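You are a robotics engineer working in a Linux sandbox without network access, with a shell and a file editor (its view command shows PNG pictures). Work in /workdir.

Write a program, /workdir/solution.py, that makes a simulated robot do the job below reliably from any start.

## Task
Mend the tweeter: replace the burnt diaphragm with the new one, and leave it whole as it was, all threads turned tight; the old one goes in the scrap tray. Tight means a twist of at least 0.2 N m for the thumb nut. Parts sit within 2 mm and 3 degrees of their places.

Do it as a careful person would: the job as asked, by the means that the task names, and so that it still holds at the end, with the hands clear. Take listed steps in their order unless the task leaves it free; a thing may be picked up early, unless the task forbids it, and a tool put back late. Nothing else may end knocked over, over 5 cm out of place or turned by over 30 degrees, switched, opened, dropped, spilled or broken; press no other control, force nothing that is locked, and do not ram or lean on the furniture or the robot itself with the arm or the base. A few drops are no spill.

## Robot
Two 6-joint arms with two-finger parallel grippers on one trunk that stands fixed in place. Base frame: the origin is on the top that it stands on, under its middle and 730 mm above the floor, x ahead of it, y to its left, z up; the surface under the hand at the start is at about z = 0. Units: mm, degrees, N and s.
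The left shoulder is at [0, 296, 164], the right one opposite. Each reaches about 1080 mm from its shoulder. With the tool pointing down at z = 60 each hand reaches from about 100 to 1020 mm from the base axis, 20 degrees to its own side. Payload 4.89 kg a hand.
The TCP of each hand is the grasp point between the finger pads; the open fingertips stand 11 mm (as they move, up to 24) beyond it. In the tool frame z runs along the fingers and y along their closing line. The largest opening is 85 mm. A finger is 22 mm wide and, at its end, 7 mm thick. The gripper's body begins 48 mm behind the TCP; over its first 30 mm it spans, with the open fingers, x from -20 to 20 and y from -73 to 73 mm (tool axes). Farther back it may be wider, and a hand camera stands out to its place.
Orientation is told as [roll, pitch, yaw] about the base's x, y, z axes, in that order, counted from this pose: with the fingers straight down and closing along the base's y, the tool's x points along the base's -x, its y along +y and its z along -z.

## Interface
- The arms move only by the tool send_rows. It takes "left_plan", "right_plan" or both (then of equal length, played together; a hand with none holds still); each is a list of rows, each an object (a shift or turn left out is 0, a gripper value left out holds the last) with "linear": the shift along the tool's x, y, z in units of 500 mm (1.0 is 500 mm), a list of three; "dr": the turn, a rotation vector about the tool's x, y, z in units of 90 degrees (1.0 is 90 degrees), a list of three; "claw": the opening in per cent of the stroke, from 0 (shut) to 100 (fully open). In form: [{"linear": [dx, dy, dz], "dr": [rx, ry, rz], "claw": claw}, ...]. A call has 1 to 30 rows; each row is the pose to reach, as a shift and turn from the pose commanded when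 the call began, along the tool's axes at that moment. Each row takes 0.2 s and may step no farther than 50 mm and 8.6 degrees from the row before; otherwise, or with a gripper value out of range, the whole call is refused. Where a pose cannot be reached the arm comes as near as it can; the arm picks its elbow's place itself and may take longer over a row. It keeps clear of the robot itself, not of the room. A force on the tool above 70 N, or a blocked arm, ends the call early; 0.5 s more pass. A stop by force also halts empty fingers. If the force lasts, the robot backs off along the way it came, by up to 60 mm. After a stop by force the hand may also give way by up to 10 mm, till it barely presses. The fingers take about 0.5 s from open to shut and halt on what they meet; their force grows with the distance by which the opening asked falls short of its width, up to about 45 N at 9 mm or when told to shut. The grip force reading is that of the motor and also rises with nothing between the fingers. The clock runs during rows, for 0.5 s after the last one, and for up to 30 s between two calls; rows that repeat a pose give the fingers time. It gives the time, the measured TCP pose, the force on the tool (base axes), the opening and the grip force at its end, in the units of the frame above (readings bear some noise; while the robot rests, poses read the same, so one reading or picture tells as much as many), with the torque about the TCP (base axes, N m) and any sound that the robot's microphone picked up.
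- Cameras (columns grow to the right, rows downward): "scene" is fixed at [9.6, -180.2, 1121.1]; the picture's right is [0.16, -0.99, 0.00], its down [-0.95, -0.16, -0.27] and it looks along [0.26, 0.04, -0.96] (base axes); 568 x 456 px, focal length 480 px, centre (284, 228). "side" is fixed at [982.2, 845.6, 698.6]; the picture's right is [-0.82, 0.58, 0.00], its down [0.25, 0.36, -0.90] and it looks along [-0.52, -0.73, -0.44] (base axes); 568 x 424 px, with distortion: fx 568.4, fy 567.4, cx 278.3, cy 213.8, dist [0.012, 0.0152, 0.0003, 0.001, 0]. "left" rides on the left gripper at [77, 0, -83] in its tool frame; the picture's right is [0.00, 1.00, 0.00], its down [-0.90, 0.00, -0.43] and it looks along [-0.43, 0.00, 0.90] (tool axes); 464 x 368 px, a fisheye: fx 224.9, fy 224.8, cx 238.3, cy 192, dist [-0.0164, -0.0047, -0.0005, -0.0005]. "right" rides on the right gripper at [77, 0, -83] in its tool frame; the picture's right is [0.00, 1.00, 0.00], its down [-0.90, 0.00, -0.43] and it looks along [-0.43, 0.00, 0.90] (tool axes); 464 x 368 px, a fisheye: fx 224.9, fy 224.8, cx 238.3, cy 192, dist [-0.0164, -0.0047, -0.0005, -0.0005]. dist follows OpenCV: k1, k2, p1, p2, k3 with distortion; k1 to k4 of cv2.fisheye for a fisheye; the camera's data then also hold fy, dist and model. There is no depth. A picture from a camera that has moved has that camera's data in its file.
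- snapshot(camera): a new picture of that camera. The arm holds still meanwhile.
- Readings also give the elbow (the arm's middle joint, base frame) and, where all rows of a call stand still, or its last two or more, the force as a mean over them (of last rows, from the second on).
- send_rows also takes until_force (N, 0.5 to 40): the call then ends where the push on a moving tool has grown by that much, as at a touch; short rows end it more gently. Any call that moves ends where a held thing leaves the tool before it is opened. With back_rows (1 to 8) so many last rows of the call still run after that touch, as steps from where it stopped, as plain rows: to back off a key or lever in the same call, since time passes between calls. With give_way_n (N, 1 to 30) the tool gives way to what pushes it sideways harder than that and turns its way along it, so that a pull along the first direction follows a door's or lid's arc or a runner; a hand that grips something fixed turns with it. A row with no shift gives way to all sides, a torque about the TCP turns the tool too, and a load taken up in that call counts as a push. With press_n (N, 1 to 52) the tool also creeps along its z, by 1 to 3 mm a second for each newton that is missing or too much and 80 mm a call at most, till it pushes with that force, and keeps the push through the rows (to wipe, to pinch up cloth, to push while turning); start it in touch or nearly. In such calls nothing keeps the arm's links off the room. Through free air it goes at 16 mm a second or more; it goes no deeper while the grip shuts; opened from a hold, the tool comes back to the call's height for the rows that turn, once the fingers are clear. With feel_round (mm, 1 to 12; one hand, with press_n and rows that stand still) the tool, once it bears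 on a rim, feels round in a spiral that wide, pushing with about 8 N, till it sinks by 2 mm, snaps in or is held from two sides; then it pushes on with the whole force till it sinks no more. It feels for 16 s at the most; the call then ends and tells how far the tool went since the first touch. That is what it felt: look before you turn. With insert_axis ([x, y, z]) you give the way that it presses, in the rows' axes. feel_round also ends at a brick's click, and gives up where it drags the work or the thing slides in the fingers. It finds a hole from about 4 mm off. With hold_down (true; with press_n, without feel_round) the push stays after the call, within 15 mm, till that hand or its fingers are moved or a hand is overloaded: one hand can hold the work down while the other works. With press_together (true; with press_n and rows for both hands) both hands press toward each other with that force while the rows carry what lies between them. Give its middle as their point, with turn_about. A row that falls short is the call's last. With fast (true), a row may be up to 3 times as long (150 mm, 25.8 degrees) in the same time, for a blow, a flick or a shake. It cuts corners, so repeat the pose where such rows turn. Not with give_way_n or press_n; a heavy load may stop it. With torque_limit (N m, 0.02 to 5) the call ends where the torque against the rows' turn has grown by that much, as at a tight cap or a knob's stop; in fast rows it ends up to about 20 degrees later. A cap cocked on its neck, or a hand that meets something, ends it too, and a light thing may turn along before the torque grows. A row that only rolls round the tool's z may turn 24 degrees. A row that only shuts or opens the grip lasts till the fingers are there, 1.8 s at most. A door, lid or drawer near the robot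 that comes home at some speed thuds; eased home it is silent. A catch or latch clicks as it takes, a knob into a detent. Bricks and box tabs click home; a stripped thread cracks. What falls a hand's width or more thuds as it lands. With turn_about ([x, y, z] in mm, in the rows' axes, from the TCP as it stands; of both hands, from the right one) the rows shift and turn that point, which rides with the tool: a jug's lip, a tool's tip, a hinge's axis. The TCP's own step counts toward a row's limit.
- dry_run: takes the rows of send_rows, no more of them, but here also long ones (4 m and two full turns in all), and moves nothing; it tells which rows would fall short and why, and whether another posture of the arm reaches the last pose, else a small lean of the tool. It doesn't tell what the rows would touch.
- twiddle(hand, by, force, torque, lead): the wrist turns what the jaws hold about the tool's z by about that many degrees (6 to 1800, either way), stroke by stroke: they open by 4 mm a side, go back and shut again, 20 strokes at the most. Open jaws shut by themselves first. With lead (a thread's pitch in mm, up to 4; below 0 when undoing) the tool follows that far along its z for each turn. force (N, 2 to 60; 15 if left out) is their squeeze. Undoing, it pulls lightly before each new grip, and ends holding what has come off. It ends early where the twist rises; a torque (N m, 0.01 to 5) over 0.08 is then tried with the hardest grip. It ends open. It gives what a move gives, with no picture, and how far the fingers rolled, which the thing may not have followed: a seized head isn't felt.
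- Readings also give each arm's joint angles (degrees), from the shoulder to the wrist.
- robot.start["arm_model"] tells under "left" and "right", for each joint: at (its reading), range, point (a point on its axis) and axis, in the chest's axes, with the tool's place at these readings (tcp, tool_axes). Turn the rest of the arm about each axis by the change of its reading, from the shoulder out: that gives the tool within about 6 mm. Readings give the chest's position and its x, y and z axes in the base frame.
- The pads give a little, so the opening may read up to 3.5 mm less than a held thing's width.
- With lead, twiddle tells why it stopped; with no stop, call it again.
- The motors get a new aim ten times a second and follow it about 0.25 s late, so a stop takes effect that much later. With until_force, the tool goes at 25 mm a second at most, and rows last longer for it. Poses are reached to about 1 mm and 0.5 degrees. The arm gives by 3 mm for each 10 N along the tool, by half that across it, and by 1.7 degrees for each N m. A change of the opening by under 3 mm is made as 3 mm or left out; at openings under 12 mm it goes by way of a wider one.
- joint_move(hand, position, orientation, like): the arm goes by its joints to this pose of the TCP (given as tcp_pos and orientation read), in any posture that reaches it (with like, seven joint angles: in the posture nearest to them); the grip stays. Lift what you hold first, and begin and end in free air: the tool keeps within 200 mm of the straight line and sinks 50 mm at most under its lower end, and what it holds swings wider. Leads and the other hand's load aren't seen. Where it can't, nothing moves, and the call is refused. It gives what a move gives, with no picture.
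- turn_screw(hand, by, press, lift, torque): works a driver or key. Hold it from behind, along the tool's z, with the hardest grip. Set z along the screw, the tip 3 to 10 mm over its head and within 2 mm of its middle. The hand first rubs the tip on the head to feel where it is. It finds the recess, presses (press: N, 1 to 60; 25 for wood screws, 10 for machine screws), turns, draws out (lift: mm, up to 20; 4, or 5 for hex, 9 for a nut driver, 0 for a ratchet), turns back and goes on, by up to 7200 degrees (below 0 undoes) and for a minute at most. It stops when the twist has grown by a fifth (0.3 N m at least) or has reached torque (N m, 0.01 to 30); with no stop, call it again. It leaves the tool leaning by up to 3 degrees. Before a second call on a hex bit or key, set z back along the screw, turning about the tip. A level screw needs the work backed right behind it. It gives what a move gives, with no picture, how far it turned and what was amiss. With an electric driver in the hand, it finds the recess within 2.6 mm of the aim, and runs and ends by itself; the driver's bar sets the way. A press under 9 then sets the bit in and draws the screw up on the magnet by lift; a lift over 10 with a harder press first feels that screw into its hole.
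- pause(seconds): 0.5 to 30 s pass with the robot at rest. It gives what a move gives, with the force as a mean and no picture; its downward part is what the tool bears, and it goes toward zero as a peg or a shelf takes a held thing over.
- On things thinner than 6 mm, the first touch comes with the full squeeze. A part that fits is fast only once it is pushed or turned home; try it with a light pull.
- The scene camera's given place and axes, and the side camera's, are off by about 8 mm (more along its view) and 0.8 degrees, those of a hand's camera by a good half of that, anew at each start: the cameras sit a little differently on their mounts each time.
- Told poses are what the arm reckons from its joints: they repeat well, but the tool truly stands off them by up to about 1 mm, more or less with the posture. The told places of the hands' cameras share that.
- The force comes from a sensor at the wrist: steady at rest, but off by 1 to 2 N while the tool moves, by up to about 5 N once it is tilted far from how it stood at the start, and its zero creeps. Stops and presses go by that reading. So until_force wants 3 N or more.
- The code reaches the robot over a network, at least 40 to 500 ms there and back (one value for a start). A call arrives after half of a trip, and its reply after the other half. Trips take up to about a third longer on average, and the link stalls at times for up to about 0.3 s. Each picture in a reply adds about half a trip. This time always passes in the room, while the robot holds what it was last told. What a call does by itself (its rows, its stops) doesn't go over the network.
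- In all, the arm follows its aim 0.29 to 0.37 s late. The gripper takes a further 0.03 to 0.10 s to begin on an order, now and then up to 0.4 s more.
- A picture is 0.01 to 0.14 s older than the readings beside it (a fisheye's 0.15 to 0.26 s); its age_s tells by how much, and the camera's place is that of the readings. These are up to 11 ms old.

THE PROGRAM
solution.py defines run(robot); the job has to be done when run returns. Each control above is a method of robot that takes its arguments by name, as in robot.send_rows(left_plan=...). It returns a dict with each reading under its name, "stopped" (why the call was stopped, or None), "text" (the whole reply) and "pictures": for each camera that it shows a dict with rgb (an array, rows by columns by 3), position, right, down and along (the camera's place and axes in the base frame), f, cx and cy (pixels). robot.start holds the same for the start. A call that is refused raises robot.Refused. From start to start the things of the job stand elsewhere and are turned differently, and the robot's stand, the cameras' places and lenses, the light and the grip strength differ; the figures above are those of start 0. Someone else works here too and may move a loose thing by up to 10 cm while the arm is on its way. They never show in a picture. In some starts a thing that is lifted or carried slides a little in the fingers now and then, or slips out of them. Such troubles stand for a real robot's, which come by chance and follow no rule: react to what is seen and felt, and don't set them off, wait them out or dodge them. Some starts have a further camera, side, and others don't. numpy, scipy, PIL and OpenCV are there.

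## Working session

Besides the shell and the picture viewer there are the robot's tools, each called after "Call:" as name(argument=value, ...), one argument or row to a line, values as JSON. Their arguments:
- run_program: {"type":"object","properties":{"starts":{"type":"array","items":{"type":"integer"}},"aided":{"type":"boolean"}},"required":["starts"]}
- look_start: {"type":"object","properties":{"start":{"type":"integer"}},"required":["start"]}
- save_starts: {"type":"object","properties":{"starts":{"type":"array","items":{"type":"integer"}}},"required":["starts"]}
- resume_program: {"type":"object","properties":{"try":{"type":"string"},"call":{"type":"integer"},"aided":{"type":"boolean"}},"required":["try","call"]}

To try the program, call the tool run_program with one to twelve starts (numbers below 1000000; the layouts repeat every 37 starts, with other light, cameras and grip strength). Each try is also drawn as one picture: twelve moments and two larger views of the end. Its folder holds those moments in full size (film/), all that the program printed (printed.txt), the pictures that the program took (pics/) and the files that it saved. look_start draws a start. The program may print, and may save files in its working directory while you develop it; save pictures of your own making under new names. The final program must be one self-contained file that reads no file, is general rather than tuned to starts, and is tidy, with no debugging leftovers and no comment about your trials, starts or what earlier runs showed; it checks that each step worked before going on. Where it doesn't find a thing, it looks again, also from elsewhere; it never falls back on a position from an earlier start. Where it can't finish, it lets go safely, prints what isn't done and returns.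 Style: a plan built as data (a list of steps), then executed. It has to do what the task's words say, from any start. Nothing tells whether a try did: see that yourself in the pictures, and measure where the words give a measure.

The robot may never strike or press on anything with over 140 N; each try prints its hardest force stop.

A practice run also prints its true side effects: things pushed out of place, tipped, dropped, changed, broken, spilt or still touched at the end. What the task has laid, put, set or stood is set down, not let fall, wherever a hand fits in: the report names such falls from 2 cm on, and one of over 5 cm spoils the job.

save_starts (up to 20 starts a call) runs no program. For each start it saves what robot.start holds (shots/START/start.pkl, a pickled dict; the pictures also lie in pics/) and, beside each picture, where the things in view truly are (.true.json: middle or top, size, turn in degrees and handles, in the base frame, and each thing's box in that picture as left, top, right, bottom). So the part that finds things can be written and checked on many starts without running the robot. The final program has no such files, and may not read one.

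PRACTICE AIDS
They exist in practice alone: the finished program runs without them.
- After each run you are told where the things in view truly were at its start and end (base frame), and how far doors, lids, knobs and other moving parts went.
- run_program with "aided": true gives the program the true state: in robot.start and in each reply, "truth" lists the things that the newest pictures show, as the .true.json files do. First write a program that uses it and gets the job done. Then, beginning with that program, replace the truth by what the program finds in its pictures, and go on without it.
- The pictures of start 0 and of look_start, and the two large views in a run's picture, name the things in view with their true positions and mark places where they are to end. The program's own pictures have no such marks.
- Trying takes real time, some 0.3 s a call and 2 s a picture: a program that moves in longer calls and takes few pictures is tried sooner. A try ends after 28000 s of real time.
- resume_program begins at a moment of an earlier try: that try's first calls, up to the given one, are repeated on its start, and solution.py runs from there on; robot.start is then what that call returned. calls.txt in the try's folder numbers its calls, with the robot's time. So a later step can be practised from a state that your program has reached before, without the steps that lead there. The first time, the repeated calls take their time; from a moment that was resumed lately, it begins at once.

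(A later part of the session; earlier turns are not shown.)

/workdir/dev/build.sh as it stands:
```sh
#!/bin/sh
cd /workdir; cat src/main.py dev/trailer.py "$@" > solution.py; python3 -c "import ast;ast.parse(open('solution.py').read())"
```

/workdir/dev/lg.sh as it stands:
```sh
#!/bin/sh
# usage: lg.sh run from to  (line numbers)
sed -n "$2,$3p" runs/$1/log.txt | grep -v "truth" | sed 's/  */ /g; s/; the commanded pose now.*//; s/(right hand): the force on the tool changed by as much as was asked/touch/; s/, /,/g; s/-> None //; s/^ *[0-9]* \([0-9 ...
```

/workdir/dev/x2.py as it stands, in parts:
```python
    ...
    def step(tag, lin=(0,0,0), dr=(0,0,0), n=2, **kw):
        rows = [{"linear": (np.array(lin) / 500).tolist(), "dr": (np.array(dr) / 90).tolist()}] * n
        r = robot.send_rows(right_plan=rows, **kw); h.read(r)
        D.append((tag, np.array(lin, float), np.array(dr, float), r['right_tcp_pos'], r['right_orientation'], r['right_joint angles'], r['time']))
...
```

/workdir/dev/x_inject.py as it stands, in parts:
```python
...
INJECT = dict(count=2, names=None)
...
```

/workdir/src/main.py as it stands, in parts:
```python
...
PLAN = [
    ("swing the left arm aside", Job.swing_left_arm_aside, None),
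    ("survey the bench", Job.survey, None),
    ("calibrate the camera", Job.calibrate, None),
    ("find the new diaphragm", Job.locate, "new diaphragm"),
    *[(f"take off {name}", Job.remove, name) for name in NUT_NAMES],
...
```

```bash
cd /workdir; dev/lg.sh 021_start1020 391 440 | cut -c1-150;  sed -n 391,416p runs/021_start1020/log.txt | grep truth | cut -c1-260; echo ;dev/lg.sh 021_start1020 620 827 | grep -v "settle\|fit pale\|grip(" | cut -c1-150; sed -n 620,827p runs/021_start1020/log.txt | grep truth | cut -c18-260 | sed 's/magn[^ ]* //; s/cover[^ ]* //;s/burnt[^ ]*//; s/  */ /g' | uniq
```

```text
561 ===== refit ring middle [296.31 -82.27] studs 95.44265752658248 lead [-0.03 0.07]
561 locate_tweeter()
561 locate(tweeter)
563 find pale 36 base 0.0 score 0.97 [296.08 -82.27] [-0.23 0.01]
563 threefold 95.46
563 between_studs() -> -24.54 A[-0. -0.3 0.1 0.2] P[372.1,-80.0,169.9] O[0.0,0.3,-0.2] F[0.0,0.5,0.0] T[-0.07,0.01,0.0] w70.3 gf0
565 find brass 22.5 base 0 score 0.82 [200.38 43.62] [-0.2 0.09]
565 reach_for(ring,0)
566 grip(71) A[0. 0.1 0.7 0.2] P[276.3,45.4,169.3] O[0.0,0.3,-0.2] F[0.32,0.34,0.08] T[-0.04,0.04,-0.01] w70.3 gf0
570 settle([200.38 43.62 44. 0. 0. 0. ]) A[-0.3 -0.1 0.2 0.2] P[200.7,43.7,43.8] O[0.0,0.0,-0.2] F[0.0,0.6,-0.5] T[-0.09,0.02,0.0] w70.3 gf0
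570 find brass 22.5 base 0 score 0.15 None None
570 TROUBLE in reach_for the ring has moved A[-0.3 -0.1 0.2 0.2] P[200.7,43.7,43.8] O[0.0,0.0,-0.2] F[0.0,0.6,-0.5] T[-0.09,0.02,0.0] w70.3 gf0
570 FAILED the ring has moved
573 ===== refit ring middle [296.08 -82.27] studs 95.46108030155301 lead [-0.03 0.07]
573 locate_tweeter()
573 locate(tweeter)
575 find pale 36 base 0.0 score 0.98 [295.88 -82.22] [-0.21 0.05]
575 threefold 95.57
575 between_studs() -> -24.43 A[0. 0.1 0.2 0.2] P[371.8,-80.4,169.8] O[0.0,0.0,-0.2] F[0.2,0.6,0.4] T[-0.1,0.05,0.0] w70.3 gf0
577 find brass 22.5 base 0 score 0.18 None None
577 FAILED the ring isn't where it should be
577 ===== tidy_up middle [295.88 -82.22] studs 95.56658972799778 lead [-0.03 0.07]
577 retrieve(ring)
577 search(ring)
585 fit yellow (0,90) 4 guess [161.38 28.62 18. ] -> 0.77 [148.53 41.86 8.48] tilt 3 toward -92
585 fit yellow (0,90) 4 guess [167.38 37.62 74. ] -> 0.76 [148.26 41.85 8.93] tilt 3 toward 47
585 fit yellow (0,90) 4 guess [131.38 28.62 10. ] -> 0.77 [148.4 41.61 8.2 ] tilt 4 toward -104
585 fit yellow (0,90) 4 guess [140.38 49.62 50. ] -> 0.77 [148.71 41.92 8. ] tilt 4 toward -40
585 fit yellow (0,90) 4 guess [ 329.38 -133.38 122. ] -> 0.36 [ 332.46 -142.53 139.94] tilt 46 toward -45
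585 fit yellow (0,90) 4 guess [143.38 19.62 66. ] -> 0.69 [149.28 42.46 17.56] tilt 12 toward -150
594 fit yellow (0,90) 4 guess [148.53 41.86 8.48] -> 0.77 [148.73 41.96 7.65] tilt 3 toward 146
594 search(ring) -> [0.77 [148.73 41.96 7.65] [-0.04 0.03 1. ]] A[-0.6 -0. 0.5 0.2] P[244.9,-36.1,169.5] O[0.0,0.0,-0.2] F[0.2,0.4,-0.1] T[-0.05,0.03,
594 clear_spot(ring)
594 free_spot(ring) -> [200. 44.] A[-0.6 -0. 0.5 0.2] P[244.9,-36.1,169.5] O[0.0,0.0,-0.2] F[0.2,0.4,-0.1] T[-0.05,0.03,0.01] w70.3 gf0
596 free_spot(ring) -> [128. 124.] A[-0.4 -0.1 0.5 0.2] P[276.1,46.1,169.5] O[-0.1,0.0,-0.2] F[-0.1,0.4,0.2] T[-0.05,-0.01,-0.01] w70.3 gf0
 343  563.0  1127        truth magne[296,-82,45]/-115/0 diaph[295,-82,59]/-114/0 ring[200,44,7]/-91/0 cover[372,40,25]/-90/0 nut[320,-224,17]/-102/0 nut[271,60,17]/62/0 nut[167,-149,17]/-102/0 burnt[248,187,15]/-90/0
 346  565.0  1130    truth magne[296,-82,45]/-115/0 diaph[295,-82,59]/-114/0 ring[200,44,7]/-91/0 cover[372,40,25]/-90/0 nut[320,-224,17]/-102/0 nut[271,60,17]/62/0 nut[167,-149,17]/-102/0 burnt[248,187,15]/-90/0 stick[-35,110,28]/163/0 key[65,290,3]/-86/0
 351  570.5  1138      truth magne[296,-82,45]/-115/0 diaph[295,-82,59]/-114/0 ring[148,42,7]/-91/0 cover[372,40,25]/-90/0 nut[320,-224,17]/-102/0 nut[271,60,17]/62/0 nut[167,-149,17]/-102/0 burnt[248,187,15]/-90/0 stick[-35,110,28]/163/0 key[65,290,3]/-86/0
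 354  575.4  1144        truth magne[296,-82,45]/-115/0 diaph[295,-82,59]/-114/0 ring[148,42,7]/-91/0 cover[372,40,25]/-90/0 nut[320,-224,17]/-102/0 nut[271,60,17]/62/0 nut[167,-149,17]/-102/0 burnt[248,187,15]/-90/0
 357  577.4  1147    truth magne[296,-82,45]/-115/0 diaph[295,-82,59]/-114/0 ring[148,42,7]/-91/0 cover[372,40,25]/-90/0 nut[320,-224,17]/-102/0 nut[271,60,17]/62/0 nut[167,-149,17]/-102/0 burnt[248,187,15]/-90/0 stick[-35,110,28]/163/0 key[65,290,3]/-86/0

852 underside [ 0.07 0. 43.4 ] upward [-0. 0. -1.]
852 screw_on(nut 2)
852 carry([ 257.26 -109.55],0,0.00)
856 ! heard: thud | stopped in row 8 (right hand): the held thing left the tool; the commanded pose is now the measured one
856 TROUBLE in carry the hand didn't get to its place (stopped in row 8 (right hand): the held thing left the tool; the commanded pose is now the meas
856 TROUBLE in screw_on the hand didn't get to its place (stopped in row 8 (right hand): the held thing left the tool; the commanded pose is now the m
856 FAILED the hand didn't get to its place (stopped in row 8 (right hand): the held thing left the tool; the commanded pose is now the measured one)
856 ===== tidy_up middle [294.67 -82.78] studs 95.58640043437481 lead [-0.18 0.23]
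857 retrieve(nut 2)
857 search(nut 2)
885 search(nut 2) -> [0.74 [181.79 -87.71 16. ] [ 0. 0. -1.]] A[0.8 0.2 0. 0. ] P[276.5,-166.3,170.0] O[0.2,-0.1,0.0] F[0.5,0.6,-0.6] T[-0.12,0.08,0.0
885 clear_spot(nut 2)
885 free_spot(nut 2) -> [ 152. -104.] A[0.8 0.2 0. 0. ] P[276.5,-166.3,170.0] O[0.2,-0.1,0.0] F[0.5,0.6,-0.6] T[-0.12,0.08,0.01] w16.5 gf0
888 first_free(nut 2,list2016,44) -> [172.93 -90.09 27.11 0. -35. 15. ] A[ 0.8 0.2 -0.3 0. ] P[226.9,-102.2,170.3] O[0.2,-0.2,0.0] F[0.8,0.3,0.1] T[-0
900 feel(27.11,3,5) -> False A[ 0.6 -0.4 -0.5 0.1] P[172.3,-89.7,27.6] O[0.0,-35.2,14.9] F[0.8,0.4,-1.7] T[-0.04,-0.07,0.06] w44.6 gf0
901 underside [-10.93 0. 1.35] upward [0.58 0. 0.82]
901 set_down([ 152. -104.],0)
901 dry right hand would fall short: row 2 (row 2: the arm would meet the robot's body; short by 118.0 mm and 2.0 degrees; no clear posture reaches th
901 dry right hand would fall short: row 1,2 (row 1: the arm would meet the robot's body; short by 84.0 mm and 89.0 degrees; no clear posture reaches 
901 first_free(nut 2,gen,38) -> [152. -91.37 25.97 0. 60. 90. ] A[ 0.6 -0.3 -0.7 0.1] P[172.3,-89.8,27.8] O[0.0,-35.2,14.9] F[0.7,0.49,-1.14] T[-0.06,
901 carry([152. -91.37],90.00,60.00)
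915 feel(28.97,5,4) -> False A[ 0.3 -0.2 -0.7 0.1] P[151.7,-91.2,29.7] O[-0.1,59.6,89.9] F[4.8,2.7,-0.3] T[-0.19,0.15,-0.45] w25.7 gf30
917 ! stopped in row 9 touch
917 feel(5.97,1.20,3) -> True A[ 0.2 -0.4 0. 0. ] P[151.8,-91.0,21.6] O[0.0,59.7,90.0] F[5.1,2.4,0.8] T[-0.18,0.19,-0.49] w25.7 gf30
920 release(nut 2,0) A[ 0.3 -0.1 -0.6 0. ] P[151.7,-91.3,47.1] O[0.0,59.7,90.0] F[5.0,2.8,0.1] T[-0.21,0.17,-0.48] w35.6 gf0
920 retrieve(nut 2)
920 search(nut 2)
949 search(nut 2) -> [0.72 [ 151.4 -104.73 12.08] [ 0. -1. 0.03]] A[ 0.8 0.1 -0.3 0.1] P[245.9,-183.1,170.3] O[0.2,-0.1,-0.1] F[0.5,0.7,-0.1] T[-0.1,0
949 clear_spot(nut 2)
949 free_spot(nut 2) -> [ 152. -104.] A[ 0.8 0.1 -0.3 0.1] P[245.9,-183.1,170.3] O[0.2,-0.1,-0.1] F[0.5,0.7,-0.1] T[-0.1,0.07,0.02] w35.6 gf0
953 free_spot(nut 2) -> [ 176. -164.] A[ 1.2 -0.4 -0.1 0.1] P[226.5,-101.6,170.1] O[0.2,-0.1,-0.1] F[0.5,0.2,-0.5] T[-0.03,0.08,0.02] w35.6 gf0
954 dry right hand would fall short: row 1,2 (row 1: the arm would meet the robot's body; short by 30.0 mm and 29.0 degrees; no clear posture reaches 
954 dry right hand would fall short: row 1,2 (row 1: the arm would meet the robot's body; short by 23.0 mm and 22.0 degrees; no clear posture reaches 
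954 dry right hand would fall short: row 1,2 (row 1: the arm would meet the robot's body; short by 12.0 mm and 11.0 degrees; no clear posture reaches 
954 dry right hand would fall short: row 1,2 (row 1: the arm would meet the robot's body; short by 6.0 mm and 5.0 degrees; no clear posture reaches th
954 dry right hand would fall short: row 1,2 (row 1: the arm would meet the robot's body; short by 34.0 mm and 31.0 degrees; no clear posture reaches 
954 dry right hand would fall short: row 1,2 (row 1: the arm would meet the robot's body; short by 16.0 mm and 14.0 degrees; no clear posture reaches 
954 dry right hand would fall short: row 1,2 (row 1: the arm would meet the robot's body; short by 29.0 mm and 28.0 degrees; no clear posture reaches 
954 dry right hand would fall short: row 1,2 (row 1: the arm would meet the robot's body; short by 22.0 mm and 20.0 degrees; no clear posture reaches 
954 dry right hand would fall short: row 1,2 (row 1: the arm would meet the robot's body; short by 12.0 mm and 11.0 degrees; no clear posture reaches 
954 dry right hand would fall short: row 2 (row 2: the arm would meet the robot's body; short by 109.0 mm and 0.0 degrees; another posture of the arm 
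954 dry right hand would fall short: row 1,2 (row 1: the arm would meet the robot's body; short by 5.0 mm and 5.0 degrees; no clear posture reaches th
954 dry right hand would fall short: row 1,2 (row 1: the arm would meet the robot's body; short by 33.0 mm and 30.0 degrees; no clear posture reaches 
954 dry right hand would fall short: row 2 (row 2: the arm would meet the robot's body; short by 95.0 mm and 0.0 degrees; another posture of the arm r
954 dry right hand would fall short: row 1,2 (row 1: the arm would meet the robot's body; short by 15.0 mm and 13.0 degrees; no clear posture reaches 
954 dry right hand would fall short: row 1,2 (row 1: the arm would meet the robot's body; short by 29.0 mm and 28.0 degrees; no clear posture reaches 
954 dry right hand would fall short: row 1,2 (row 1: the arm would meet the robot's body; short by 21.0 mm and 20.0 degrees; no clear posture reaches 
954 dry right hand would fall short: row 1,2 (row 1: the arm would meet the robot's body; short by 11.0 mm and 10.0 degrees; no clear posture reaches 
954 dry right hand would fall short: row 2 (row 2: the arm would meet the robot's body; short by 106.0 mm and 0.0 degrees; another posture of the arm 
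954 dry right hand would fall short: row 1,2 (row 1: the arm would meet the robot's body; short by 5.0 mm and 4.0 degrees; no clear posture reaches th
954 dry right hand would fall short: row 1,2 (row 1: the arm would meet the robot's body; short by 33.0 mm and 30.0 degrees; no clear posture reaches 
954 dry right hand would fall short: row 2 (row 2: the arm would meet the robot's body; short by 93.0 mm and 0.0 degrees; another posture of the arm r
954 dry right hand would fall short: row 1,2 (row 1: the arm would meet the robot's body; short by 14.0 mm and 12.0 degrees; no clear posture reaches 
954 dry right hand would fall short: row 2 (row 2: the arm would meet the robot's body; short by 103.0 mm and 0.0 degrees; another posture of the arm 
954 dry right hand would fall short: row 2 (row 2: the arm would meet the robot's body; short by 89.0 mm and 0.0 degrees; another posture of the arm r
954 dry right hand would fall short: row 2 (row 2: the arm would meet the robot's body; short by 114.0 mm and 0.0 degrees; no clear posture reaches th
954 dry right hand would fall short: row 2 (row 2: the arm would meet the robot's body; short by 110.0 mm and 0.0 degrees; no clear posture reaches th
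954 dry right hand would fall short: row 2 (row 2: the arm would meet the robot's body; short by 75.0 mm and 0.0 degrees; another posture of the arm r
954 dry right hand would fall short: row 2 (row 2: the arm would meet the robot's body; short by 108.0 mm and 0.0 degrees; no clear posture reaches th
954 dry right hand would fall short: row 2 (row 2: the arm would meet the robot's body; short by 73.0 mm and 0.0 degrees; another posture of the arm r
954 dry right hand would fall short: row 2 (row 2: the arm would meet the robot's body; short by 69.0 mm and 0.0 degrees; another posture of the arm r
954 dry right hand would fall short: row 2 (row 2: the arm would meet the robot's body; short by 109.0 mm and 0.0 degrees; another posture of the arm 
954 dry right hand would fall short: row 2 (row 2: the arm would meet the robot's body; short by 51.0 mm and 0.0 degrees; no clear posture reaches the
954 dry right hand would fall short: row 2 (row 2: the arm would meet the robot's body; short by 106.0 mm and 0.0 degrees; another posture of the arm 
954 dry right hand would fall short: row 2 (row 2: the arm would meet the robot's body; short by 48.0 mm and 0.0 degrees; no clear posture reaches the
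954 dry right hand would fall short: row 2 (row 2: the arm would meet the robot's body; short by 103.0 mm and 0.0 degrees; another posture of the arm 
954 dry right hand would fall short: row 2 (row 2: the arm would meet the robot's body; short by 45.0 mm and 0.0 degrees; no clear posture reaches the
954 dry right hand would fall short: row 2 (row 2: the arm would meet the robot's body; short by 43.0 mm and 0.0 degrees; no clear posture reaches the
954 dry right hand would fall short: row 2 (row 2: the arm would meet the robot's body; short by 95.0 mm and 0.0 degrees; another posture of the arm r
954 dry right hand would fall short: row 2 (row 2: the arm would meet the robot's body; short by 93.0 mm and 0.0 degrees; another posture of the arm r
954 dry right hand would fall short: row 2 (row 2: the arm would meet the robot's body; short by 15.0 mm and 0.0 degrees; no clear posture reaches the
954 dry right hand would fall short: row 2 (row 2: the arm would meet the robot's body; short by 89.0 mm and 0.0 degrees; another posture of the arm r
954 dry right hand would fall short: row 2 (row 2: the arm would meet the robot's body; short by 11.0 mm and 0.0 degrees; no clear posture reaches the
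954 dry right hand would fall short: row 2 (row 2: the arm would meet the robot's body; short by 9.0 mm and 0.0 degrees; no clear posture reaches the 
954 dry right hand would fall short: row 2 (row 2: the arm would meet the robot's body; short by 5.0 mm and 0.0 degrees; no clear posture reaches the 
954 dry right hand would fall short: row 2 (row 2: the arm would meet the robot's body; short by 75.0 mm and 0.0 degrees; another posture of the arm r
954 dry right hand would fall short: row 2 (row 2: the arm would meet the robot's body; short by 73.0 mm and 0.0 degrees; another posture of the arm r
954 first_free(nut 2,list176,44) -> [ 151.42 -118.51 28.2 0. -10. 90.1 ] A[ 1.2 -0. -0.1 0.1] P[250.5,-162.0,170.1] O[0.3,-0.1,-0.1] F[0.7,0.5,-0.3] T
970 feel(28.20,3,5) -> False A[-0.2 -0.5 -0. -0. ] P[151.6,-118.0,28.2] O[-0.2,-10.2,90.1] F[0.1,0.2,-0.2] T[0.01,0.04,0.0] w44.6 gf0
972 underside [-26.82 0. 21.78] upward [ 0.98 0. -0.21]
972 set_down([ 176. -164.],0)
972 first_free(nut 2,gen,38) -> [ 183.55 -171.55 40.96 0. 60. -45. ] A[-0.2 -0.5 -0. -0. ] P[151.6,-118.0,28.2] O[-0.2,-10.2,90.1] F[0.05,0.07,0.02] T
972 carry([ 183.55 -171.55],-45.00,60.00)
986 feel(43.96,5,4) -> False A[ 0.5 -0.5 0.1 -0.7] P[183.0,-171.0,43.9] O[0.9,60.0,-44.3] F[0.0,0.4,0.5] T[0.02,-0.01,0.01] w25.1 gf37
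988 ! stopped in row 8 touch
988 feel(20.96,1.20,3) -> True A[ 0.6 -0.5 0. -0.7] P[182.9,-171.0,36.8] O[0.9,60.0,-44.3] F[0.3,0.7,2.0] T[0.01,-0.05,0.05] w25.1 gf37
991 release(nut 2,0) A[ 0.3 -0.2 0.2 -0.7] P[183.2,-171.3,61.6] O[0.9,60.0,-44.3] F[0.3,0.8,0.4] T[0.08,0.04,0.08] w35.3 gf0
991 retrieve(nut 2)
991 search(nut 2)
1021 search(nut 2) -> [0.64 [ 164.6 -164.01 10.76] [-0.75 0.6 0.28]] A[0.6 0.4 0.3 0. ] P[259.7,-242.6,169.7] O[0.2,-0.3,0.0] F[0.3,0.3,0.0] T[-0.04,0
1021 clear_spot(nut 2)
1021 free_spot(nut 2) -> [ 176. -164.] A[0.6 0.4 0.3 0. ] P[259.7,-242.6,169.7] O[0.2,-0.3,0.0] F[0.3,0.3,0.0] T[-0.04,0.05,-0.01] w35.3 gf0
1025 free_spot(nut 2) -> [ 260. -224.] A[ 1. -0. -0.5 0. ] P[250.7,-162.0,170.5] O[0.1,-0.3,0.0] F[0.8,0.2,-0.5] T[-0.01,0.12,0.02] w35.3 gf0
1026 first_free(nut 2,list176,44) -> [ 153.09 -154.86 29.28 0. -15. -38.46] A[ 0.5 -0. -0.1 0. ] P[335.2,-222.0,170.1] O[0.2,-0.3,0.0] F[0.3,0.7,-0.2]
1037 feel(29.28,3,5) -> False A[-0. -0.5 -0.4 0. ] P[153.1,-154.4,29.7] O[0.3,-15.1,-38.5] F[1.2,0.9,-0.7] T[-0.17,0.11,-0.01] w43.9 gf0
1038 underside [-24.06 0. 31.02] upward [ 0.85 0. -0.52]
1038 set_down([ 260. -224.],0)
1038 first_free(nut 2,gen,38) -> [ 272.13 -231.01 41.68 0. 58.71 -30. ] A[-0. -0.5 -0.4 0. ] P[153.1,-154.4,29.7] O[0.2,-15.1,-38.5] F[0.88,0.89,-0.29
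1038 carry([ 272.13 -231.01],-30.00,58.71)
1051 feel(44.68,5,4) -> False A[ 0.5 -0.6 -0.3 -0.5] P[271.6,-230.4,45.0] O[0.8,58.6,-29.5] F[0.5,0.8,1.4] T[-0.02,-0.1,0.12] w25.7 gf32
1053 ! stopped in row 10 touch
1053 feel(21.68,1.20,3) -> True A[ 0.3 -0.1 0. -0.6] P[271.8,-230.9,36.3] O[0.8,58.7,-29.4] F[0.8,0.5,2.2] T[0.01,-0.11,0.07] w25.7 gf32
1056 release(nut 2,0) A[ 0.4 -0. 0.4 -0.6] P[271.7,-231.0,60.8] O[0.8,58.6,-29.4] F[0.4,0.8,1.5] T[-0.01,-0.08,0.09] w35.6 gf0
1060 find not_mat 12.5 base 0 score 0.98 [ 260.31 -225.04] [ 0.49 -1.39]
1060 ===== refit nut 2 middle [294.67 -82.78] studs 95.58640043437481 lead [-0.18 0.23]
 truth diaph[295,-82,59]/-114/0 nut[320,-224,17]/-102/0 nut[290,-36,96]/50/0 nut[181,-88,17]/74/180 stick[-35,110,28]/163/0
 truth diaph[295,-82,59]/-114/0 nut[320,-224,17]/-102/0 nut[290,-36,96]/50/0 nut[181,-88,17]/74/180 
 truth diaph[295,-82,59]/-114/0 nut[320,-224,17]/-102/0 nut[290,-36,96]/50/0 nut[181,-88,17]/74/180 stick[-35,110,28]/163/0
 truth diaph[295,-82,59]/-114/0 nut[320,-224,17]/-102/0 nut[290,-36,96]/50/0 nut[181,-88,17]/74/180 stick[-35,110,28]/163/0 key[65,290,3]/-86/0
 truth diaph[295,-82,59]/-114/0 nut[320,-224,17]/-102/0 nut[290,-36,96]/50/0 nut[181,-88,17]/74/180 stick[-35,110,28]/163/0
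 truth diaph[295,-82,59]/-114/0 nut[320,-224,17]/-102/0 nut[290,-36,96]/50/0 nut[151,-104,13]/180/90 stick[-35,110,28]/163/0
 truth diaph[295,-82,59]/-114/0 nut[320,-224,17]/-102/0 nut[290,-36,96]/50/0 nut[151,-104,13]/180/90 stick[-35,110,28]/163/0 key[65,290,3]/-86/0
 truth diaph[295,-82,59]/-114/0 nut[320,-224,17]/-102/0 nut[290,-36,96]/50/0 nut[151,-104,13]/180/90 stick[-35,110,28]/163/0
 truth diaph[295,-82,59]/-114/0 nut[320,-224,17]/-102/0 nut[290,-36,96]/50/0 nut[151,-104,13]/180/90 
 truth diaph[295,-82,59]/-114/0 nut[320,-224,17]/-102/0 nut[290,-36,96]/50/0 nut[151,-104,13]/180/90 stick[-35,110,28]/163/0
 truth diaph[295,-82,59]/-114/0 nut[320,-224,17]/-102/0 nut[290,-36,96]/50/0 nut[151,-104,13]/180/90 stick[-35,110,28]/163/0 key[65,290,3]/-86/0
 truth diaph[295,-82,59]/-114/0 nut[320,-224,17]/-102/0 nut[290,-36,96]/50/0 nut[151,-104,13]/180/90 stick[-35,110,28]/163/0
 truth diaph[295,-82,59]/-114/0 nut[320,-224,17]/-102/0 nut[290,-36,96]/50/0 nut[164,-164,11]/53/73 
 truth diaph[295,-82,59]/-114/0 nut[320,-224,17]/-102/0 nut[290,-36,96]/50/0 nut[164,-164,11]/53/73 stick[-35,110,28]/163/0
 truth diaph[295,-82,59]/-114/0 nut[320,-224,17]/-102/0 nut[290,-36,96]/50/0 nut[164,-164,11]/53/73 
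 truth diaph[295,-82,59]/-114/0 nut[320,-224,17]/-102/0 nut[290,-36,96]/50/0 nut[164,-164,11]/53/73 stick[-35,110,28]/163/0
 truth diaph[295,-82,59]/-114/0 nut[320,-224,17]/-102/0 nut[290,-36,96]/50/0 nut[164,-164,11]/53/73 stick[-35,110,28]/163/0 key[65,290,3]/-86/0
 truth diaph[295,-82,59]/-114/0 nut[320,-224,17]/-102/0 nut[290,-36,96]/50/0 nut[164,-164,11]/53/73 stick[-35,110,28]/163/0
 truth diaph[295,-82,59]/-114/0 nut[320,-224,17]/-102/0 nut[290,-36,96]/50/0 nut[164,-164,11]/53/73 
 truth diaph[295,-82,59]/-114/0 nut[320,-224,17]/-102/0 nut[290,-36,96]/50/0 nut[164,-164,11]/53/73 stick[-35,110,28]/163/0
 truth diaph[295,-82,59]/-114/0 nut[320,-224,17]/-102/0 nut[290,-36,96]/50/0 nut[164,-164,11]/53/73 
 truth diaph[295,-82,59]/-114/0 nut[320,-224,17]/-102/0 nut[290,-36,96]/50/0 nut[260,-224,17]/70/0 
```

```bash
cd /workdir; cat > dev/x_big.py <<'E'

ATTEMPTS = 8
PLAN[:] = [step for step in PLAN if 'screw on' not in step[0] and 'tight' not in step[0]]
INJECT.update(names=['remove cover', 'remove ring'] + ['scrap burnt diaphragm'] * 2 + ['refit new diaphragm'] * 4 + ['refit ring'] * 2 + ['refit cover'] * 2, count=12)
E
dev/build.sh dev/x_inject.py dev/x_big.py
```

```text
(no output)
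```

Call:
run_program(
  starts=[1021,1023,1024,1025,1027,1028,1029,1032,1033,1034,1036,1037],
  aided=true,
)

```text
start 1021: the program ran to its end; ended at 711 s after 436 calls; force stops 0; side effects: none; picture: runs/022_start1021/film.png
truly, at the start (base frame, mm): tweeter magnet middle [208.0, 9.0, 45.0], turned -96.0 degrees; diaphragm middle [398.0, 154.0, 15.0], turned -91.0 degrees; back cover middle [208.0, 9.0, 73.0], turned -96.0 degrees; thumb nut middle [254.0, 4.0, 96.0], turned -96.0 degrees; thumb nut middle [189.0, 51.0, 96.0], turned -96.0 degrees; thumb nut middle [181.0, -29.0, 96.0], turned -96.0 degrees; scrap top [201.0, 170.0, 4.0], turned -86.0 degrees; tweeter leaflet middle [591.0, 39.0, 133.0], turned -88.0 degrees; duster middle [411.0, -269.0, 17.0], its own corners [[500.0, -216.0, 1.0], [453.0, -267.0, 1.0], [425.0, -354.0, 2.0], [423.0, -280.0, 47.0]], 30% lying open; white spares tray middle [398.0, 154.0, 8.0], turned -91.0 degrees
truly, at the end (base frame, mm): 
Stopped: the fingers don't have the cover.
Not done: take off the cover; take out the ring; put the burnt diaphragm in the scrap tray; fit the new diaphragm; put the ring back; put the cover back; take the hand away.

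start 1023: the program ran to its end; ended at 578 s after 373 calls; force stops 0; side effects: none; picture: runs/022_start1023/film.png
truly, at the start (base frame, mm): tweeter magnet middle [248.0, -39.0, 45.0], turned -73.0 degrees; diaphragm middle [391.0, 153.0, 15.0], turned -90.0 degrees; back cover middle [248.0, -39.0, 73.0], turned -73.0 degrees; thumb nut middle [292.0, -26.0, 96.0], turned -73.0 degrees; thumb nut middle [214.0, -8.0, 96.0], turned -73.0 degrees; thumb nut middle [237.0, -84.0, 96.0], turned -73.0 degrees; scrap top [234.0, 201.0, 4.0], turned -87.0 degrees; tweeter leaflet middle [589.0, 34.0, 133.0], turned -90.0 degrees; white spares tray middle [391.0, 153.0, 8.0], turned -90.0 degrees; duster middle [411.0, -269.0, 17.0], its own corners [[500.0, -216.0, 1.0], [453.0, -267.0, 1.0], [425.0, -354.0, 2.0], [423.0, -280.0, 47.0]], 30% lying open; scrap tray middle [234.0, 201.0, 12.0], turned -87.0 degrees
truly, at the end (base frame, mm): tweeter magnet middle [247.0, -39.0, 45.0], turned -73.0 degrees; diaphragm middle [391.0, 153.0, 15.0], turned -90.0 degrees; clamp ring middle [247.0, -39.0, 67.0], turned -73.0 degrees; back cover middle [201.0, -54.0, 61.0], turned -84.0 degrees; thumb nut middle [352.0, -140.0, 17.0], turned -74.0 degrees; thumb nut middle [172.0, 85.0, 17.0], turned -170.0 degrees; thumb nut middle [216.0, -180.0, 17.0], turned -73.0 degrees; burnt diaphragm middle [247.0, -39.0, 59.0], turned -73.0 degrees; scrap top [234.0, 201.0, 4.0], turned -87.0 degrees; duster middle [411.0, -269.0, 17.0], its own corners [[500.0, -216.0, 1.0], [453.0, -267.0, 1.0], [425.0, -354.0, 2.0], [423.0, -280.0, 47.0]], 30% lying open; scrap tray middle [234.0, 201.0, 12.0], turned -87.0 degrees; string wax stick middle [-35.0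, 110.0, 28.0], turned 163.0 degrees; white spares tray middle [391.0, 153.0, 8.0], turned -90.0 degrees; red band t-shirt middle [268.0, -488.0, 27.0], its own corners (two of the hem, then the upper outer ends) [[188.0, -450.0, 2.0], [296.0, -590.0, 2.0], [317.0, -529.0, 25.0], [260.0, -394.0, 1.0]], the middle of its top edge [347.0, -509.0, 2.0], 21% lying open; tweeter leaflet middle [589.0, 34.0, 133.0], turned -90.0 degrees
Stopped: the hand has no room for the cover.
Not done: take off the cover; take out the ring; put the burnt diaphragm in the scrap tray; fit the new diaphragm; put the ring back; put the cover back; take the hand away.

start 1024: the program ran to its end; ended at 658 s after 430 calls; force stops 0; side effects: none; picture: runs/022_start1024/film.png
truly, at the start (base frame, mm): tweeter magnet middle [233.0, -80.0, 45.0], turned -75.0 degrees; diaphragm middle [392.0, 169.0, 15.0], turned -89.0 degrees; back cover middle [233.0, -80.0, 73.0], turned -75.0 degrees; thumb nut middle [278.0, -68.0, 96.0], turned -75.0 degrees; thumb nut middle [201.0, -47.0, 96.0], turned -75.0 degrees; thumb nut middle [221.0, -124.0, 96.0], turned -75.0 degrees; scrap top [213.0, 181.0, 4.0], turned -112.0 degrees; tweeter leaflet middle [594.0, 30.0, 133.0], turned -90.0 degrees; duster middle [411.0, -269.0, 17.0], its own corners [[500.0, -216.0, 1.0], [453.0, -267.0, 1.0], [425.0, -354.0, 2.0], [423.0, -280.0, 47.0]], 30% lying open; white spares tray middle [392.0, 169.0, 8.0], turned -89.0 degrees
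truly, at the end (base frame, mm): 
Stopped: the fingers don't have the cover.
Not done: take off the cover; take out the ring; put the burnt diaphragm in the scrap tray; fit the new diaphragm; put the ring back; put the cover back; take the hand away.

start 1025: the program ran to its end; ended at 952 s after 464 calls; force stops 0; side effects: wh burnt is still touched; picture: runs/022_start1025/film.png
truly, at the start (base frame, mm): tweeter magnet middle [346.0, -68.0, 45.0], turned -99.0 degrees; diaphragm middle [403.0, 174.0, 15.0], turned -92.0 degrees; back cover middle [346.0, -68.0, 73.0], turned -99.0 degrees; thumb nut middle [391.0, -75.0, 96.0], turned -99.0 degrees; thumb nut middle [329.0, -25.0, 96.0], turned -99.0 degrees; thumb nut middle [317.0, -103.0, 96.0], turned -99.0 degrees; scrap top [236.0, 188.0, 4.0], turned -78.0 degrees; tweeter leaflet middle [592.0, 17.0, 133.0], turned -90.0 degrees; white spares tray middle [403.0, 174.0, 8.0], turned -92.0 degrees; duster middle [411.0, -269.0, 17.0], its own corners [[500.0, -216.0, 1.0], [453.0, -267.0, 1.0], [425.0, -354.0, 2.0], [423.0, -280.0, 47.0]], 30% lying open; scrap tray middle [236.0, 188.0, 12.0], turned -78.0 degrees; red band t-shirt middle [268.0, -488.0, 27.0], its own corners (two of the hem, then the upper outer ends) [[188.0, -450.0, 2.0], [296.0, -590.0, 2.0], [317.0, -529.0, 25.0], [260.0, -394.0, 1.0]], the middle of its top edge [347.0, -509.0, 2.0], 21% lying open
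truly, at the end (base frame, mm): tweeter magnet middle [346.0, -68.0, 45.0], turned -99.0 degrees; diaphragm middle [403.0, 174.0, 15.0], turned -92.0 degrees; clamp ring middle [244.0, 41.0, 7.0], turned -46.0 degrees; back cover middle [348.0, 320.0, 25.0], turned -90.0 degrees; thumb nut middle [453.0, 32.0, 17.0], turned 0.0 degrees; thumb nut middle [312.0, 72.0, 17.0], turned -99.0 degrees; thumb nut middle [253.0, -176.0, 17.0], turned -88.0 degrees; burnt diaphragm middle [225.0, 329.0, 29.0], turned -51.0 degrees; scrap top [236.0, 188.0, 4.0], turned -78.0 degrees; scrap tray middle [236.0, 188.0, 12.0], turned -78.0 degrees; hex key middle [65.0, 290.0, 3.0], turned -86.0 degrees; white spares tray middle [403.0, 174.0, 8.0], turned -92.0 degrees; string wax stick middle [-35.0, 110.0, 28.0], turned 163.0 degrees
Stopped: there is no room for the burnt diaphragm.
Not done: put the burnt diaphragm in the scrap tray; fit the new diaphragm; put the ring back; put the cover back; take the hand away.

start 1027: the program ran to its end; ended at 1517 s after 985 calls; force stops 0; side effects: wh burnt was dropped, not set down; wh burnt does not stay where it was left; picture: runs/022_start1027/film.png
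truly, at the start (base frame, mm): tweeter magnet middle [294.0, -87.0, 45.0], turned -48.0 degrees; diaphragm middle [403.0, 174.0, 15.0], turned -91.0 degrees; back cover middle [294.0, -87.0, 73.0], turned -48.0 degrees; thumb nut middle [329.0, -56.0, 96.0], turned -48.0 degrees; thumb nut middle [251.0, -72.0, 96.0], turned -48.0 degrees; thumb nut middle [304.0, -132.0, 96.0], turned -48.0 degrees; scrap top [209.0, 195.0, 4.0], turned -96.0 degrees; tweeter leaflet middle [585.0, 18.0, 133.0], turned -90.0 degrees; duster middle [411.0, -269.0, 17.0], its own corners [[500.0, -216.0, 1.0], [453.0, -267.0, 1.0], [425.0, -354.0, 2.0], [423.0, -280.0, 47.0]], 30% lying open; white spares tray middle [403.0, 174.0, 8.0], turned -91.0 degrees; red band t-shirt middle [268.0, -488.0, 27.0], its own corners (two of the hem, then the upper outer ends) [[188.0, -450.0, 2.0], [296.0, -590.0, 2.0], [317.0, -529.0, 25.0], [260.0, -394.0, 1.0]], the middle of its top edge [347.0, -509.0, 2.0], 21% lying open
truly, at the end (base frame, mm): tweeter magnet middle [294.0, -87.0, 45.0], turned -48.0 degrees; diaphragm middle [403.0, 174.0, 15.0], turned -91.0 degrees; clamp ring middle [330.0, 56.0, 7.0], turned -31.0 degrees; back cover middle [208.0, 28.0, 25.0], turned -49.0 degrees; thumb nut middle [397.0, 16.0, 17.0], turned -40.0 degrees; thumb nut middle [152.0, -108.0, 17.0], turned -47.0 degrees; thumb nut middle [321.0, -228.0, 17.0], turned 54.0 degrees; scrap top [209.0, 195.0, 4.0], turned -96.0 degrees; scrap tray middle [209.0, 195.0, 12.0], turned -96.0 degrees; white spares tray middle [403.0, 174.0, 8.0], turned -91.0 degrees; hex key middle [65.0, 290.0, 3.0], turned -86.0 degrees; string wax stick middle [-35.0, 110.0, 28.0], turned 163.0 degrees; tweeter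 leaflet middle [585.0, 18.0, 133.0], turned -90.0 degrees
Stopped: the burnt diaphragm can't be found.
Not done: put the burnt diaphragm in the scrap tray; fit the new diaphragm; put the ring back; put the cover back; take the hand away.

start 1028: the program ran to its end; ended at 1439 s after 1013 calls; force stops 0; side effects: none; picture: runs/022_start1028/film.png
truly, at the start (base frame, mm): tweeter magnet middle [289.0, -94.0, 45.0], turned -47.0 degrees; diaphragm middle [403.0, 194.0, 15.0], turned -95.0 degrees; back cover middle [289.0, -94.0, 73.0], turned -47.0 degrees; thumb nut middle [323.0, -63.0, 96.0], turned -47.0 degrees; thumb nut middle [245.0, -81.0, 96.0], turned -47.0 degrees; thumb nut middle [299.0, -139.0, 96.0], turned -47.0 degrees; scrap top [219.0, 188.0, 4.0], turned -83.0 degrees; tweeter leaflet middle [594.0, 30.0, 133.0], turned -90.0 degrees; duster middle [411.0, -269.0, 17.0], its own corners [[500.0, -216.0, 1.0], [453.0, -267.0, 1.0], [425.0, -354.0, 2.0], [423.0, -280.0, 47.0]], 30% lying open; white spares tray middle [403.0, 194.0, 8.0], turned -95.0 degrees; red band t-shirt middle [268.0, -488.0, 27.0], its own corners (two of the hem, then the upper outer ends) [[188.0, -450.0, 2.0], [296.0, -590.0, 2.0], [317.0, -529.0, 25.0], [260.0, -394.0, 1.0]], the middle of its top edge [347.0, -509.0, 2.0], 21% lying open
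truly, at the end (base frame, mm): tweeter magnet middle [289.0, -94.0, 45.0], turned -47.0 degrees; diaphragm middle [403.0, 194.0, 15.0], turned -95.0 degrees; clamp ring middle [319.0, 80.0, 7.0], turned -40.0 degrees; back cover middle [207.0, 23.0, 25.0], turned 35.0 degrees; thumb nut middle [386.0, 29.0, 11.0], turned -41.0 degrees; thumb nut middle [148.0, -116.0, 17.0], turned -46.0 degrees; thumb nut middle [296.0, -240.0, 17.0], turned 55.0 degrees; scrap top [219.0, 188.0, 4.0], turned -83.0 degrees; scrap tray middle [219.0, 188.0, 12.0], turned -83.0 degrees; white spares tray middle [403.0, 194.0, 8.0], turned -95.0 degrees; hex key middle [65.0, 290.0, 3.0], turned -86.0 degrees; string wax stick middle [-35.0, 110.0, 28.0], turned 163.0 degrees; tweeter leaflet middle [594.0, 30.0, 133.0], turned -90.0 degrees
Stopped: the burnt diaphragm can't be found.
Not done: put the burnt diaphragm in the scrap tray; fit the new diaphragm; put the ring back; put the cover back; take the hand away.

start 1029: the program ran to its end; ended at 533 s after 375 calls; force stops 0; side effects: none; picture: runs/022_start1029/film.png
truly, at the start (base frame, mm): tweeter magnet middle [286.0, -23.0, 45.0], turned -150.0 degrees; diaphragm middle [399.0, 179.0, 15.0], turned -94.0 degrees; back cover middle [286.0, -23.0, 73.0], turned -150.0 degrees; thumb nut middle [309.0, -63.0, 96.0], turned -150.0 degrees; thumb nut middle [309.0, 17.0, 96.0], turned -150.0 degrees; thumb nut middle [240.0, -23.0, 96.0], turned -150.0 degrees; scrap top [220.0, 184.0, 4.0], turned -76.0 degrees; tweeter leaflet middle [594.0, 30.0, 133.0], turned -90.0 degrees; duster middle [411.0, -269.0, 17.0], its own corners [[500.0, -216.0, 1.0], [453.0, -267.0, 1.0], [425.0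, -354.0, 2.0], [423.0, -280.0, 47.0]], 30% lying open; white spares tray middle [399.0, 179.0, 8.0], turned -94.0 degrees
truly, at the end (base frame, mm): tweeter magnet middle [286.0, -23.0, 45.0], turned -150.0 degrees; diaphragm middle [399.0, 179.0, 15.0], turned -94.0 degrees; clamp ring middle [286.0, -23.0, 67.0], turned -150.0 degrees; back cover middle [313.0, 320.0, 25.0], turned 135.0 degrees; thumb nut middle [364.0, -144.0, 17.0], turned -145.0 degrees; thumb nut middle [400.0, 69.0, 17.0], turned 121.0 degrees; thumb nut middle [164.0, -100.0, 17.0], turned 121.0 degrees; burnt diaphragm middle [286.0, -23.0, 59.0], turned -150.0 degrees; scrap top [220.0, 184.0, 4.0], turned -76.0 degrees; white spares tray middle [399.0, 179.0, 8.0], turned -94.0 degrees; scrap tray middle [220.0, 184.0, 12.0], turned -76.0 degrees; tweeter leaflet middle [594.0, 30.0, 133.0], turned -90.0 degrees; hex key middle [65.0, 290.0, 3.0], turned -86.0 degrees
Stopped: there is no room for the cover.
Not done: take off the cover; take out the ring; put the burnt diaphragm in the scrap tray; fit the new diaphragm; put the ring back; put the cover back; take the hand away.

start 1032: the program ran to its end; ended at 1115 s after 683 calls; force stops 0; side effects: none; picture: runs/022_start1032/film.png
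truly, at the start (base frame, mm): tweeter magnet middle [313.0, -19.0, 45.0], turned -116.0 degrees; diaphragm middle [395.0, 167.0, 15.0], turned -98.0 degrees; back cover middle [313.0, -19.0, 73.0], turned -116.0 degrees; thumb nut middle [355.0, -38.0, 96.0], turned -116.0 degrees; thumb nut middle [310.0, 27.0, 96.0], turned -116.0 degrees; thumb nut middle [275.0, -45.0, 96.0], turned -116.0 degrees; scrap top [197.0, 211.0, 4.0], turned -65.0 degrees; duster middle [411.0, -269.0, 17.0], its own corners [[500.0, -216.0, 1.0], [453.0, -267.0, 1.0], [425.0, -354.0, 2.0], [423.0, -280.0, 47.0]], 30% lying open; tweeter leaflet middle [592.0, 27.0, 133.0], turned -91.0 degrees
truly, at the end (base frame, mm): tweeter magnet middle [313.0, -19.0, 45.0], turned -116.0 degrees; diaphragm middle [413.0, 308.0, 11.0], turned -98.0 degrees; back cover middle [199.0, 69.0, 25.0], turned -115.0 degrees; thumb nut middle [416.0, -120.0, 17.0], turned -105.0 degrees; thumb nut middle [276.0, 120.0, 17.0], turned 153.0 degrees; thumb nut middle [204.0, -112.0, 17.0], turned -116.0 degrees; burnt diaphragm middle [202.0, 210.0, 15.0], turned 8.0 degrees; scrap top [196.0, 211.0, 4.0], turned -65.0 degrees; white spares tray middle [395.0, 167.0, 8.0], turned -98.0 degrees; tweeter leaflet middle [592.0, 27.0, 133.0], turned -91.0 degrees; scrap tray middle [196.0, 211.0, 12.0], turned -65.0 degrees
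Stopped: there is no room for the new diaphragm.
Not done: fit the new diaphragm; put the ring back; put the cover back; take the hand away.

start 1033: the program ran to its end; ended at 1689 s after 964 calls; force stops 0; side effects: wh burnt was dropped, not set down; picture: runs/022_start1033/film.png
truly, at the start (base frame, mm): tweeter magnet middle [170.0, -42.0, 45.0], turned -82.0 degrees; diaphragm middle [389.0, 167.0, 15.0], turned -93.0 degrees; back cover middle [170.0, -42.0, 73.0], turned -82.0 degrees; thumb nut middle [216.0, -36.0, 96.0], turned -82.0 degrees; thumb nut middle [142.0, -6.0, 96.0], turned -82.0 degrees; thumb nut middle [153.0, -85.0, 96.0], turned -82.0 degrees; scrap top [198.0, 223.0, 4.0], turned -91.0 degrees; tweeter leaflet middle [589.0, 14.0, 133.0], turned -92.0 degrees; duster middle [411.0, -269.0, 17.0], its own corners [[501.0, -216.0, 1.0], [453.0, -267.0, 1.0], [425.0, -354.0, 2.0], [424.0, -280.0, 47.0]], 30% lying open; white spares tray middle [389.0, 167.0, 8.0], turned -93.0 degrees
truly, at the end (base frame, mm): tweeter magnet middle [172.0, -43.0, 45.0], turned -83.0 degrees; diaphragm middle [389.0, 167.0, 15.0], turned -93.0 degrees; clamp ring middle [387.0, -39.0, 7.0], turned -89.0 degrees; back cover middle [295.0, -128.0, 25.0], turned -84.0 degrees; thumb nut middle [273.0, 61.0, 17.0], turned -178.0 degrees; thumb nut middle [204.0, 31.0, 17.0], turned 9.0 degrees; thumb nut middle [225.0, -176.0, 17.0], turned 180.0 degrees; scrap top [198.0, 223.0, 4.0], turned -91.0 degrees; scrap tray middle [198.0, 223.0, 12.0], turned -91.0 degrees; white spares tray middle [389.0, 167.0, 8.0], turned -93.0 degrees; hex key middle [65.0, 290.0, 3.0], turned -86.0 degrees; string wax stick middle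 [-35.0, 110.0, 28.0], turned 163.0 degrees; tweeter leaflet middle [589.0, 14.0, 133.0], turned -92.0 degrees
Stopped: the burnt diaphragm can't be found.
Not done: put the burnt diaphragm in the scrap tray; fit the new diaphragm; put the ring back; put the cover back; take the hand away.

start 1034: the program ran to its end; ended at 914 s after 576 calls; force stops 0; side effects: wh burnt was dropped, not set down; wh burnt does not stay where it was left; picture: runs/022_start1034/film.png
truly, at the start (base frame, mm): tweeter magnet middle [179.0, -35.0, 45.0], turned -99.0 degrees; diaphragm middle [399.0, 175.0, 15.0], turned -90.0 degrees; back cover middle [179.0, -35.0, 73.0], turned -99.0 degrees; thumb nut middle [225.0, -42.0, 96.0], turned -99.0 degrees; thumb nut middle [162.0, 8.0, 96.0], turned -99.0 degrees; thumb nut middle [150.0, -71.0, 96.0], turned -99.0 degrees; scrap top [247.0, 215.0, 4.0], turned -90.0 degrees; tweeter leaflet middle [591.0, 40.0, 133.0], turned -89.0 degrees; duster middle [411.0, -269.0, 17.0], its own corners [[501.0, -216.0, 1.0], [453.0, -267.0, 1.0], [425.0, -354.0, 2.0], [424.0, -280.0, 47.0]], 30% lying open; white spares tray middle [399.0, 175.0, 8.0], turned -90.0 degrees
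truly, at the end (base frame, mm): tweeter magnet middle [179.0, -35.0, 45.0], turned -99.0 degrees; diaphragm middle [399.0, 175.0, 15.0], turned -90.0 degrees; clamp ring middle [333.0, -104.0, 7.0], turned -99.0 degrees; back cover middle [281.0, 68.0, 25.0], turned -100.0 degrees; thumb nut middle [269.0, -148.0, 17.0], turned 169.0 degrees; thumb nut middle [132.0, 150.0, 17.0], turned 122.0 degrees; thumb nut middle [209.0, -175.0, 17.0], turned 163.0 degrees; scrap top [247.0, 215.0, 4.0], turned -90.0 degrees; duster middle [411.0, -269.0, 17.0], its own corners [[501.0, -216.0, 1.0], [453.0, -267.0, 1.0], [425.0, -354.0, 2.0], [424.0, -280.0, 47.0]], 30% lying open; tweeter leaflet middle [591.0, 40.0, 133.0], turned -89.0 degrees; white spares tray middle [399.0, 175.0, 8.0], turned -90.0 degrees; scrap tray middle [247.0, 215.0, 12.0], turned -90.0 degrees; red band t-shirt middle [268.0, -487.0, 27.0], its own corners (two of the hem, then the upper outer ends) [[188.0, -450.0, 2.0], [296.0, -590.0, 2.0], [317.0, -529.0, 25.0], [260.0, -394.0, 1.0]], the middle of its top edge [347.0, -508.0, 2.0], 21% lying open; string wax stick middle [-35.0, 110.0, 28.0], turned 163.0 degrees
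Stopped: the fingers don't have the burnt diaphragm.
Not done: put the burnt diaphragm in the scrap tray; fit the new diaphragm; put the ring back; put the cover back; take the hand away.

start 1036: the program ran to its end; ended at 1302 s after 978 calls; force stops 0; side effects: wh burnt was dropped, not set down; wh burnt does not stay where it was left; picture: runs/022_start1036/film.png
truly, at the start (base frame, mm): tweeter magnet middle [210.0, -111.0, 45.0], turned -108.0 degrees; diaphragm middle [395.0, 188.0, 15.0], turned -91.0 degrees; back cover middle [210.0, -111.0, 73.0], turned -108.0 degrees; thumb nut middle [253.0, -126.0, 96.0], turned -108.0 degrees; thumb nut middle [200.0, -66.0, 96.0], turned -108.0 degrees; thumb nut middle [175.0, -142.0, 96.0], turned -108.0 degrees; scrap top [216.0, 189.0, 4.0], turned -53.0 degrees; tweeter leaflet middle [594.0, 27.0, 133.0], turned -89.0 degrees; red band t-shirt middle [268.0, -488.0, 27.0], its own corners (two of the hem, then the upper outer ends) [[188.0, -450.0, 2.0], [296.0, -590.0, 2.0], [317.0, -529.0, 25.0], [260.0, -394.0, 1.0]], the middle of its top edge [347.0, -509.0, 2.0], 21% lying open; duster middle [411.0, -269.0, 17.0], its own corners [[500.0, -216.0, 1.0], [453.0, -267.0, 1.0], [425.0, -354.0, 2.0], [423.0, -280.0, 47.0]], 30% lying open; white spares tray middle [395.0, 188.0, 8.0], turned -91.0 degrees
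truly, at the end (base frame, mm): tweeter magnet middle [209.0, -111.0, 45.0], turned -109.0 degrees; diaphragm middle [395.0, 188.0, 15.0], turned -91.0 degrees; clamp ring middle [383.0, -113.0, 7.0], turned -123.0 degrees; back cover middle [311.0, -9.0, 25.0], turned -90.0 degrees; thumb nut middle [327.0, -200.0, 17.0], turned -101.0 degrees; thumb nut middle [229.0, 32.0, 17.0], turned 157.0 degrees; thumb nut middle [279.0, -236.0, 17.0], turned -105.0 degrees; scrap top [216.0, 189.0, 4.0], turned -53.0 degrees; scrap tray middle [216.0, 189.0, 12.0], turned -53.0 degrees; white spares tray middle [395.0, 188.0, 8.0], turned -91.0 degrees; hex key middle [65.0, 290.0, 3.0], turned -86.0 degrees; tweeter leaflet middle [594.0, 27.0, 133.0], turned -89.0 degrees; string wax stick middle [-35.0, 110.0, 28.0], turned 163.0 degrees
Stopped: the burnt diaphragm can't be found.
Not done: put the burnt diaphragm in the scrap tray; fit the new diaphragm; put the ring back; put the cover back; take the hand away.

start 1037: the program ran to its end; ended at 1191 s after 748 calls; force stops 0; side effects: none; picture: runs/022_start1037/film.png
truly, at the start (base frame, mm): tweeter magnet middle [211.0, -103.0, 45.0], turned -72.0 degrees; diaphragm middle [401.0, 182.0, 15.0], turned -90.0 degrees; back cover middle [211.0, -103.0, 73.0], turned -72.0 degrees; thumb nut middle [254.0, -89.0, 96.0], turned -72.0 degrees; thumb nut middle [176.0, -72.0, 96.0], turned -72.0 degrees; thumb nut middle [201.0, -148.0, 96.0], turned -72.0 degrees; scrap top [245.0, 187.0, 4.0], turned -95.0 degrees; tweeter leaflet middle [594.0, 30.0, 133.0], turned -90.0 degrees; duster middle [411.0, -269.0, 17.0], its own corners [[500.0, -216.0, 1.0], [453.0, -267.0, 1.0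], [425.0, -354.0, 2.0], [423.0, -280.0, 47.0]], 30% lying open; white spares tray middle [401.0, 182.0, 8.0], turned -90.0 degrees; red band t-shirt middle [268.0, -488.0, 27.0], its own corners (two of the hem, then the upper outer ends) [[188.0, -450.0, 2.0], [296.0, -590.0, 2.0], [317.0, -529.0, 25.0], [260.0, -394.0, 1.0]], the middle of its top edge [347.0, -509.0, 2.0], 21% lying open
truly, at the end (base frame, mm): tweeter magnet middle [211.0, -104.0, 45.0], turned -72.0 degrees; diaphragm middle [351.0, 307.0, 11.0], turned -73.0 degrees; clamp ring middle [120.0, 124.0, 7.0], turned -168.0 degrees; back cover middle [113.0, 256.0, 27.0], turned -89.0 degrees; thumb nut middle [320.0, -7.0, 17.0], turned -73.0 degrees; thumb nut middle [215.0, 41.0, 18.0], turned -167.0 degrees; thumb nut middle [277.0, -232.0, 17.0], turned -66.0 degrees; burnt diaphragm middle [244.0, 187.0, 15.0], turned -82.0 degrees; scrap top [244.0, 187.0, 4.0], turned -95.0 degrees; white spares tray middle [401.0, 182.0, 8.0], turned -90.0 degrees; tweeter leaflet middle [594.0, 30.0, 133.0], turned -90.0 degrees; scrap tray middle [244.0, 187.0, 12.0], turned -95.0 degrees; hex key middle [65.0, 290.0, 3.0], turned -86.0 degrees
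Stopped: there is no room for the new diaphragm.
Not done: fit the new diaphragm; put the ring back; put the cover back; take the hand away.
```

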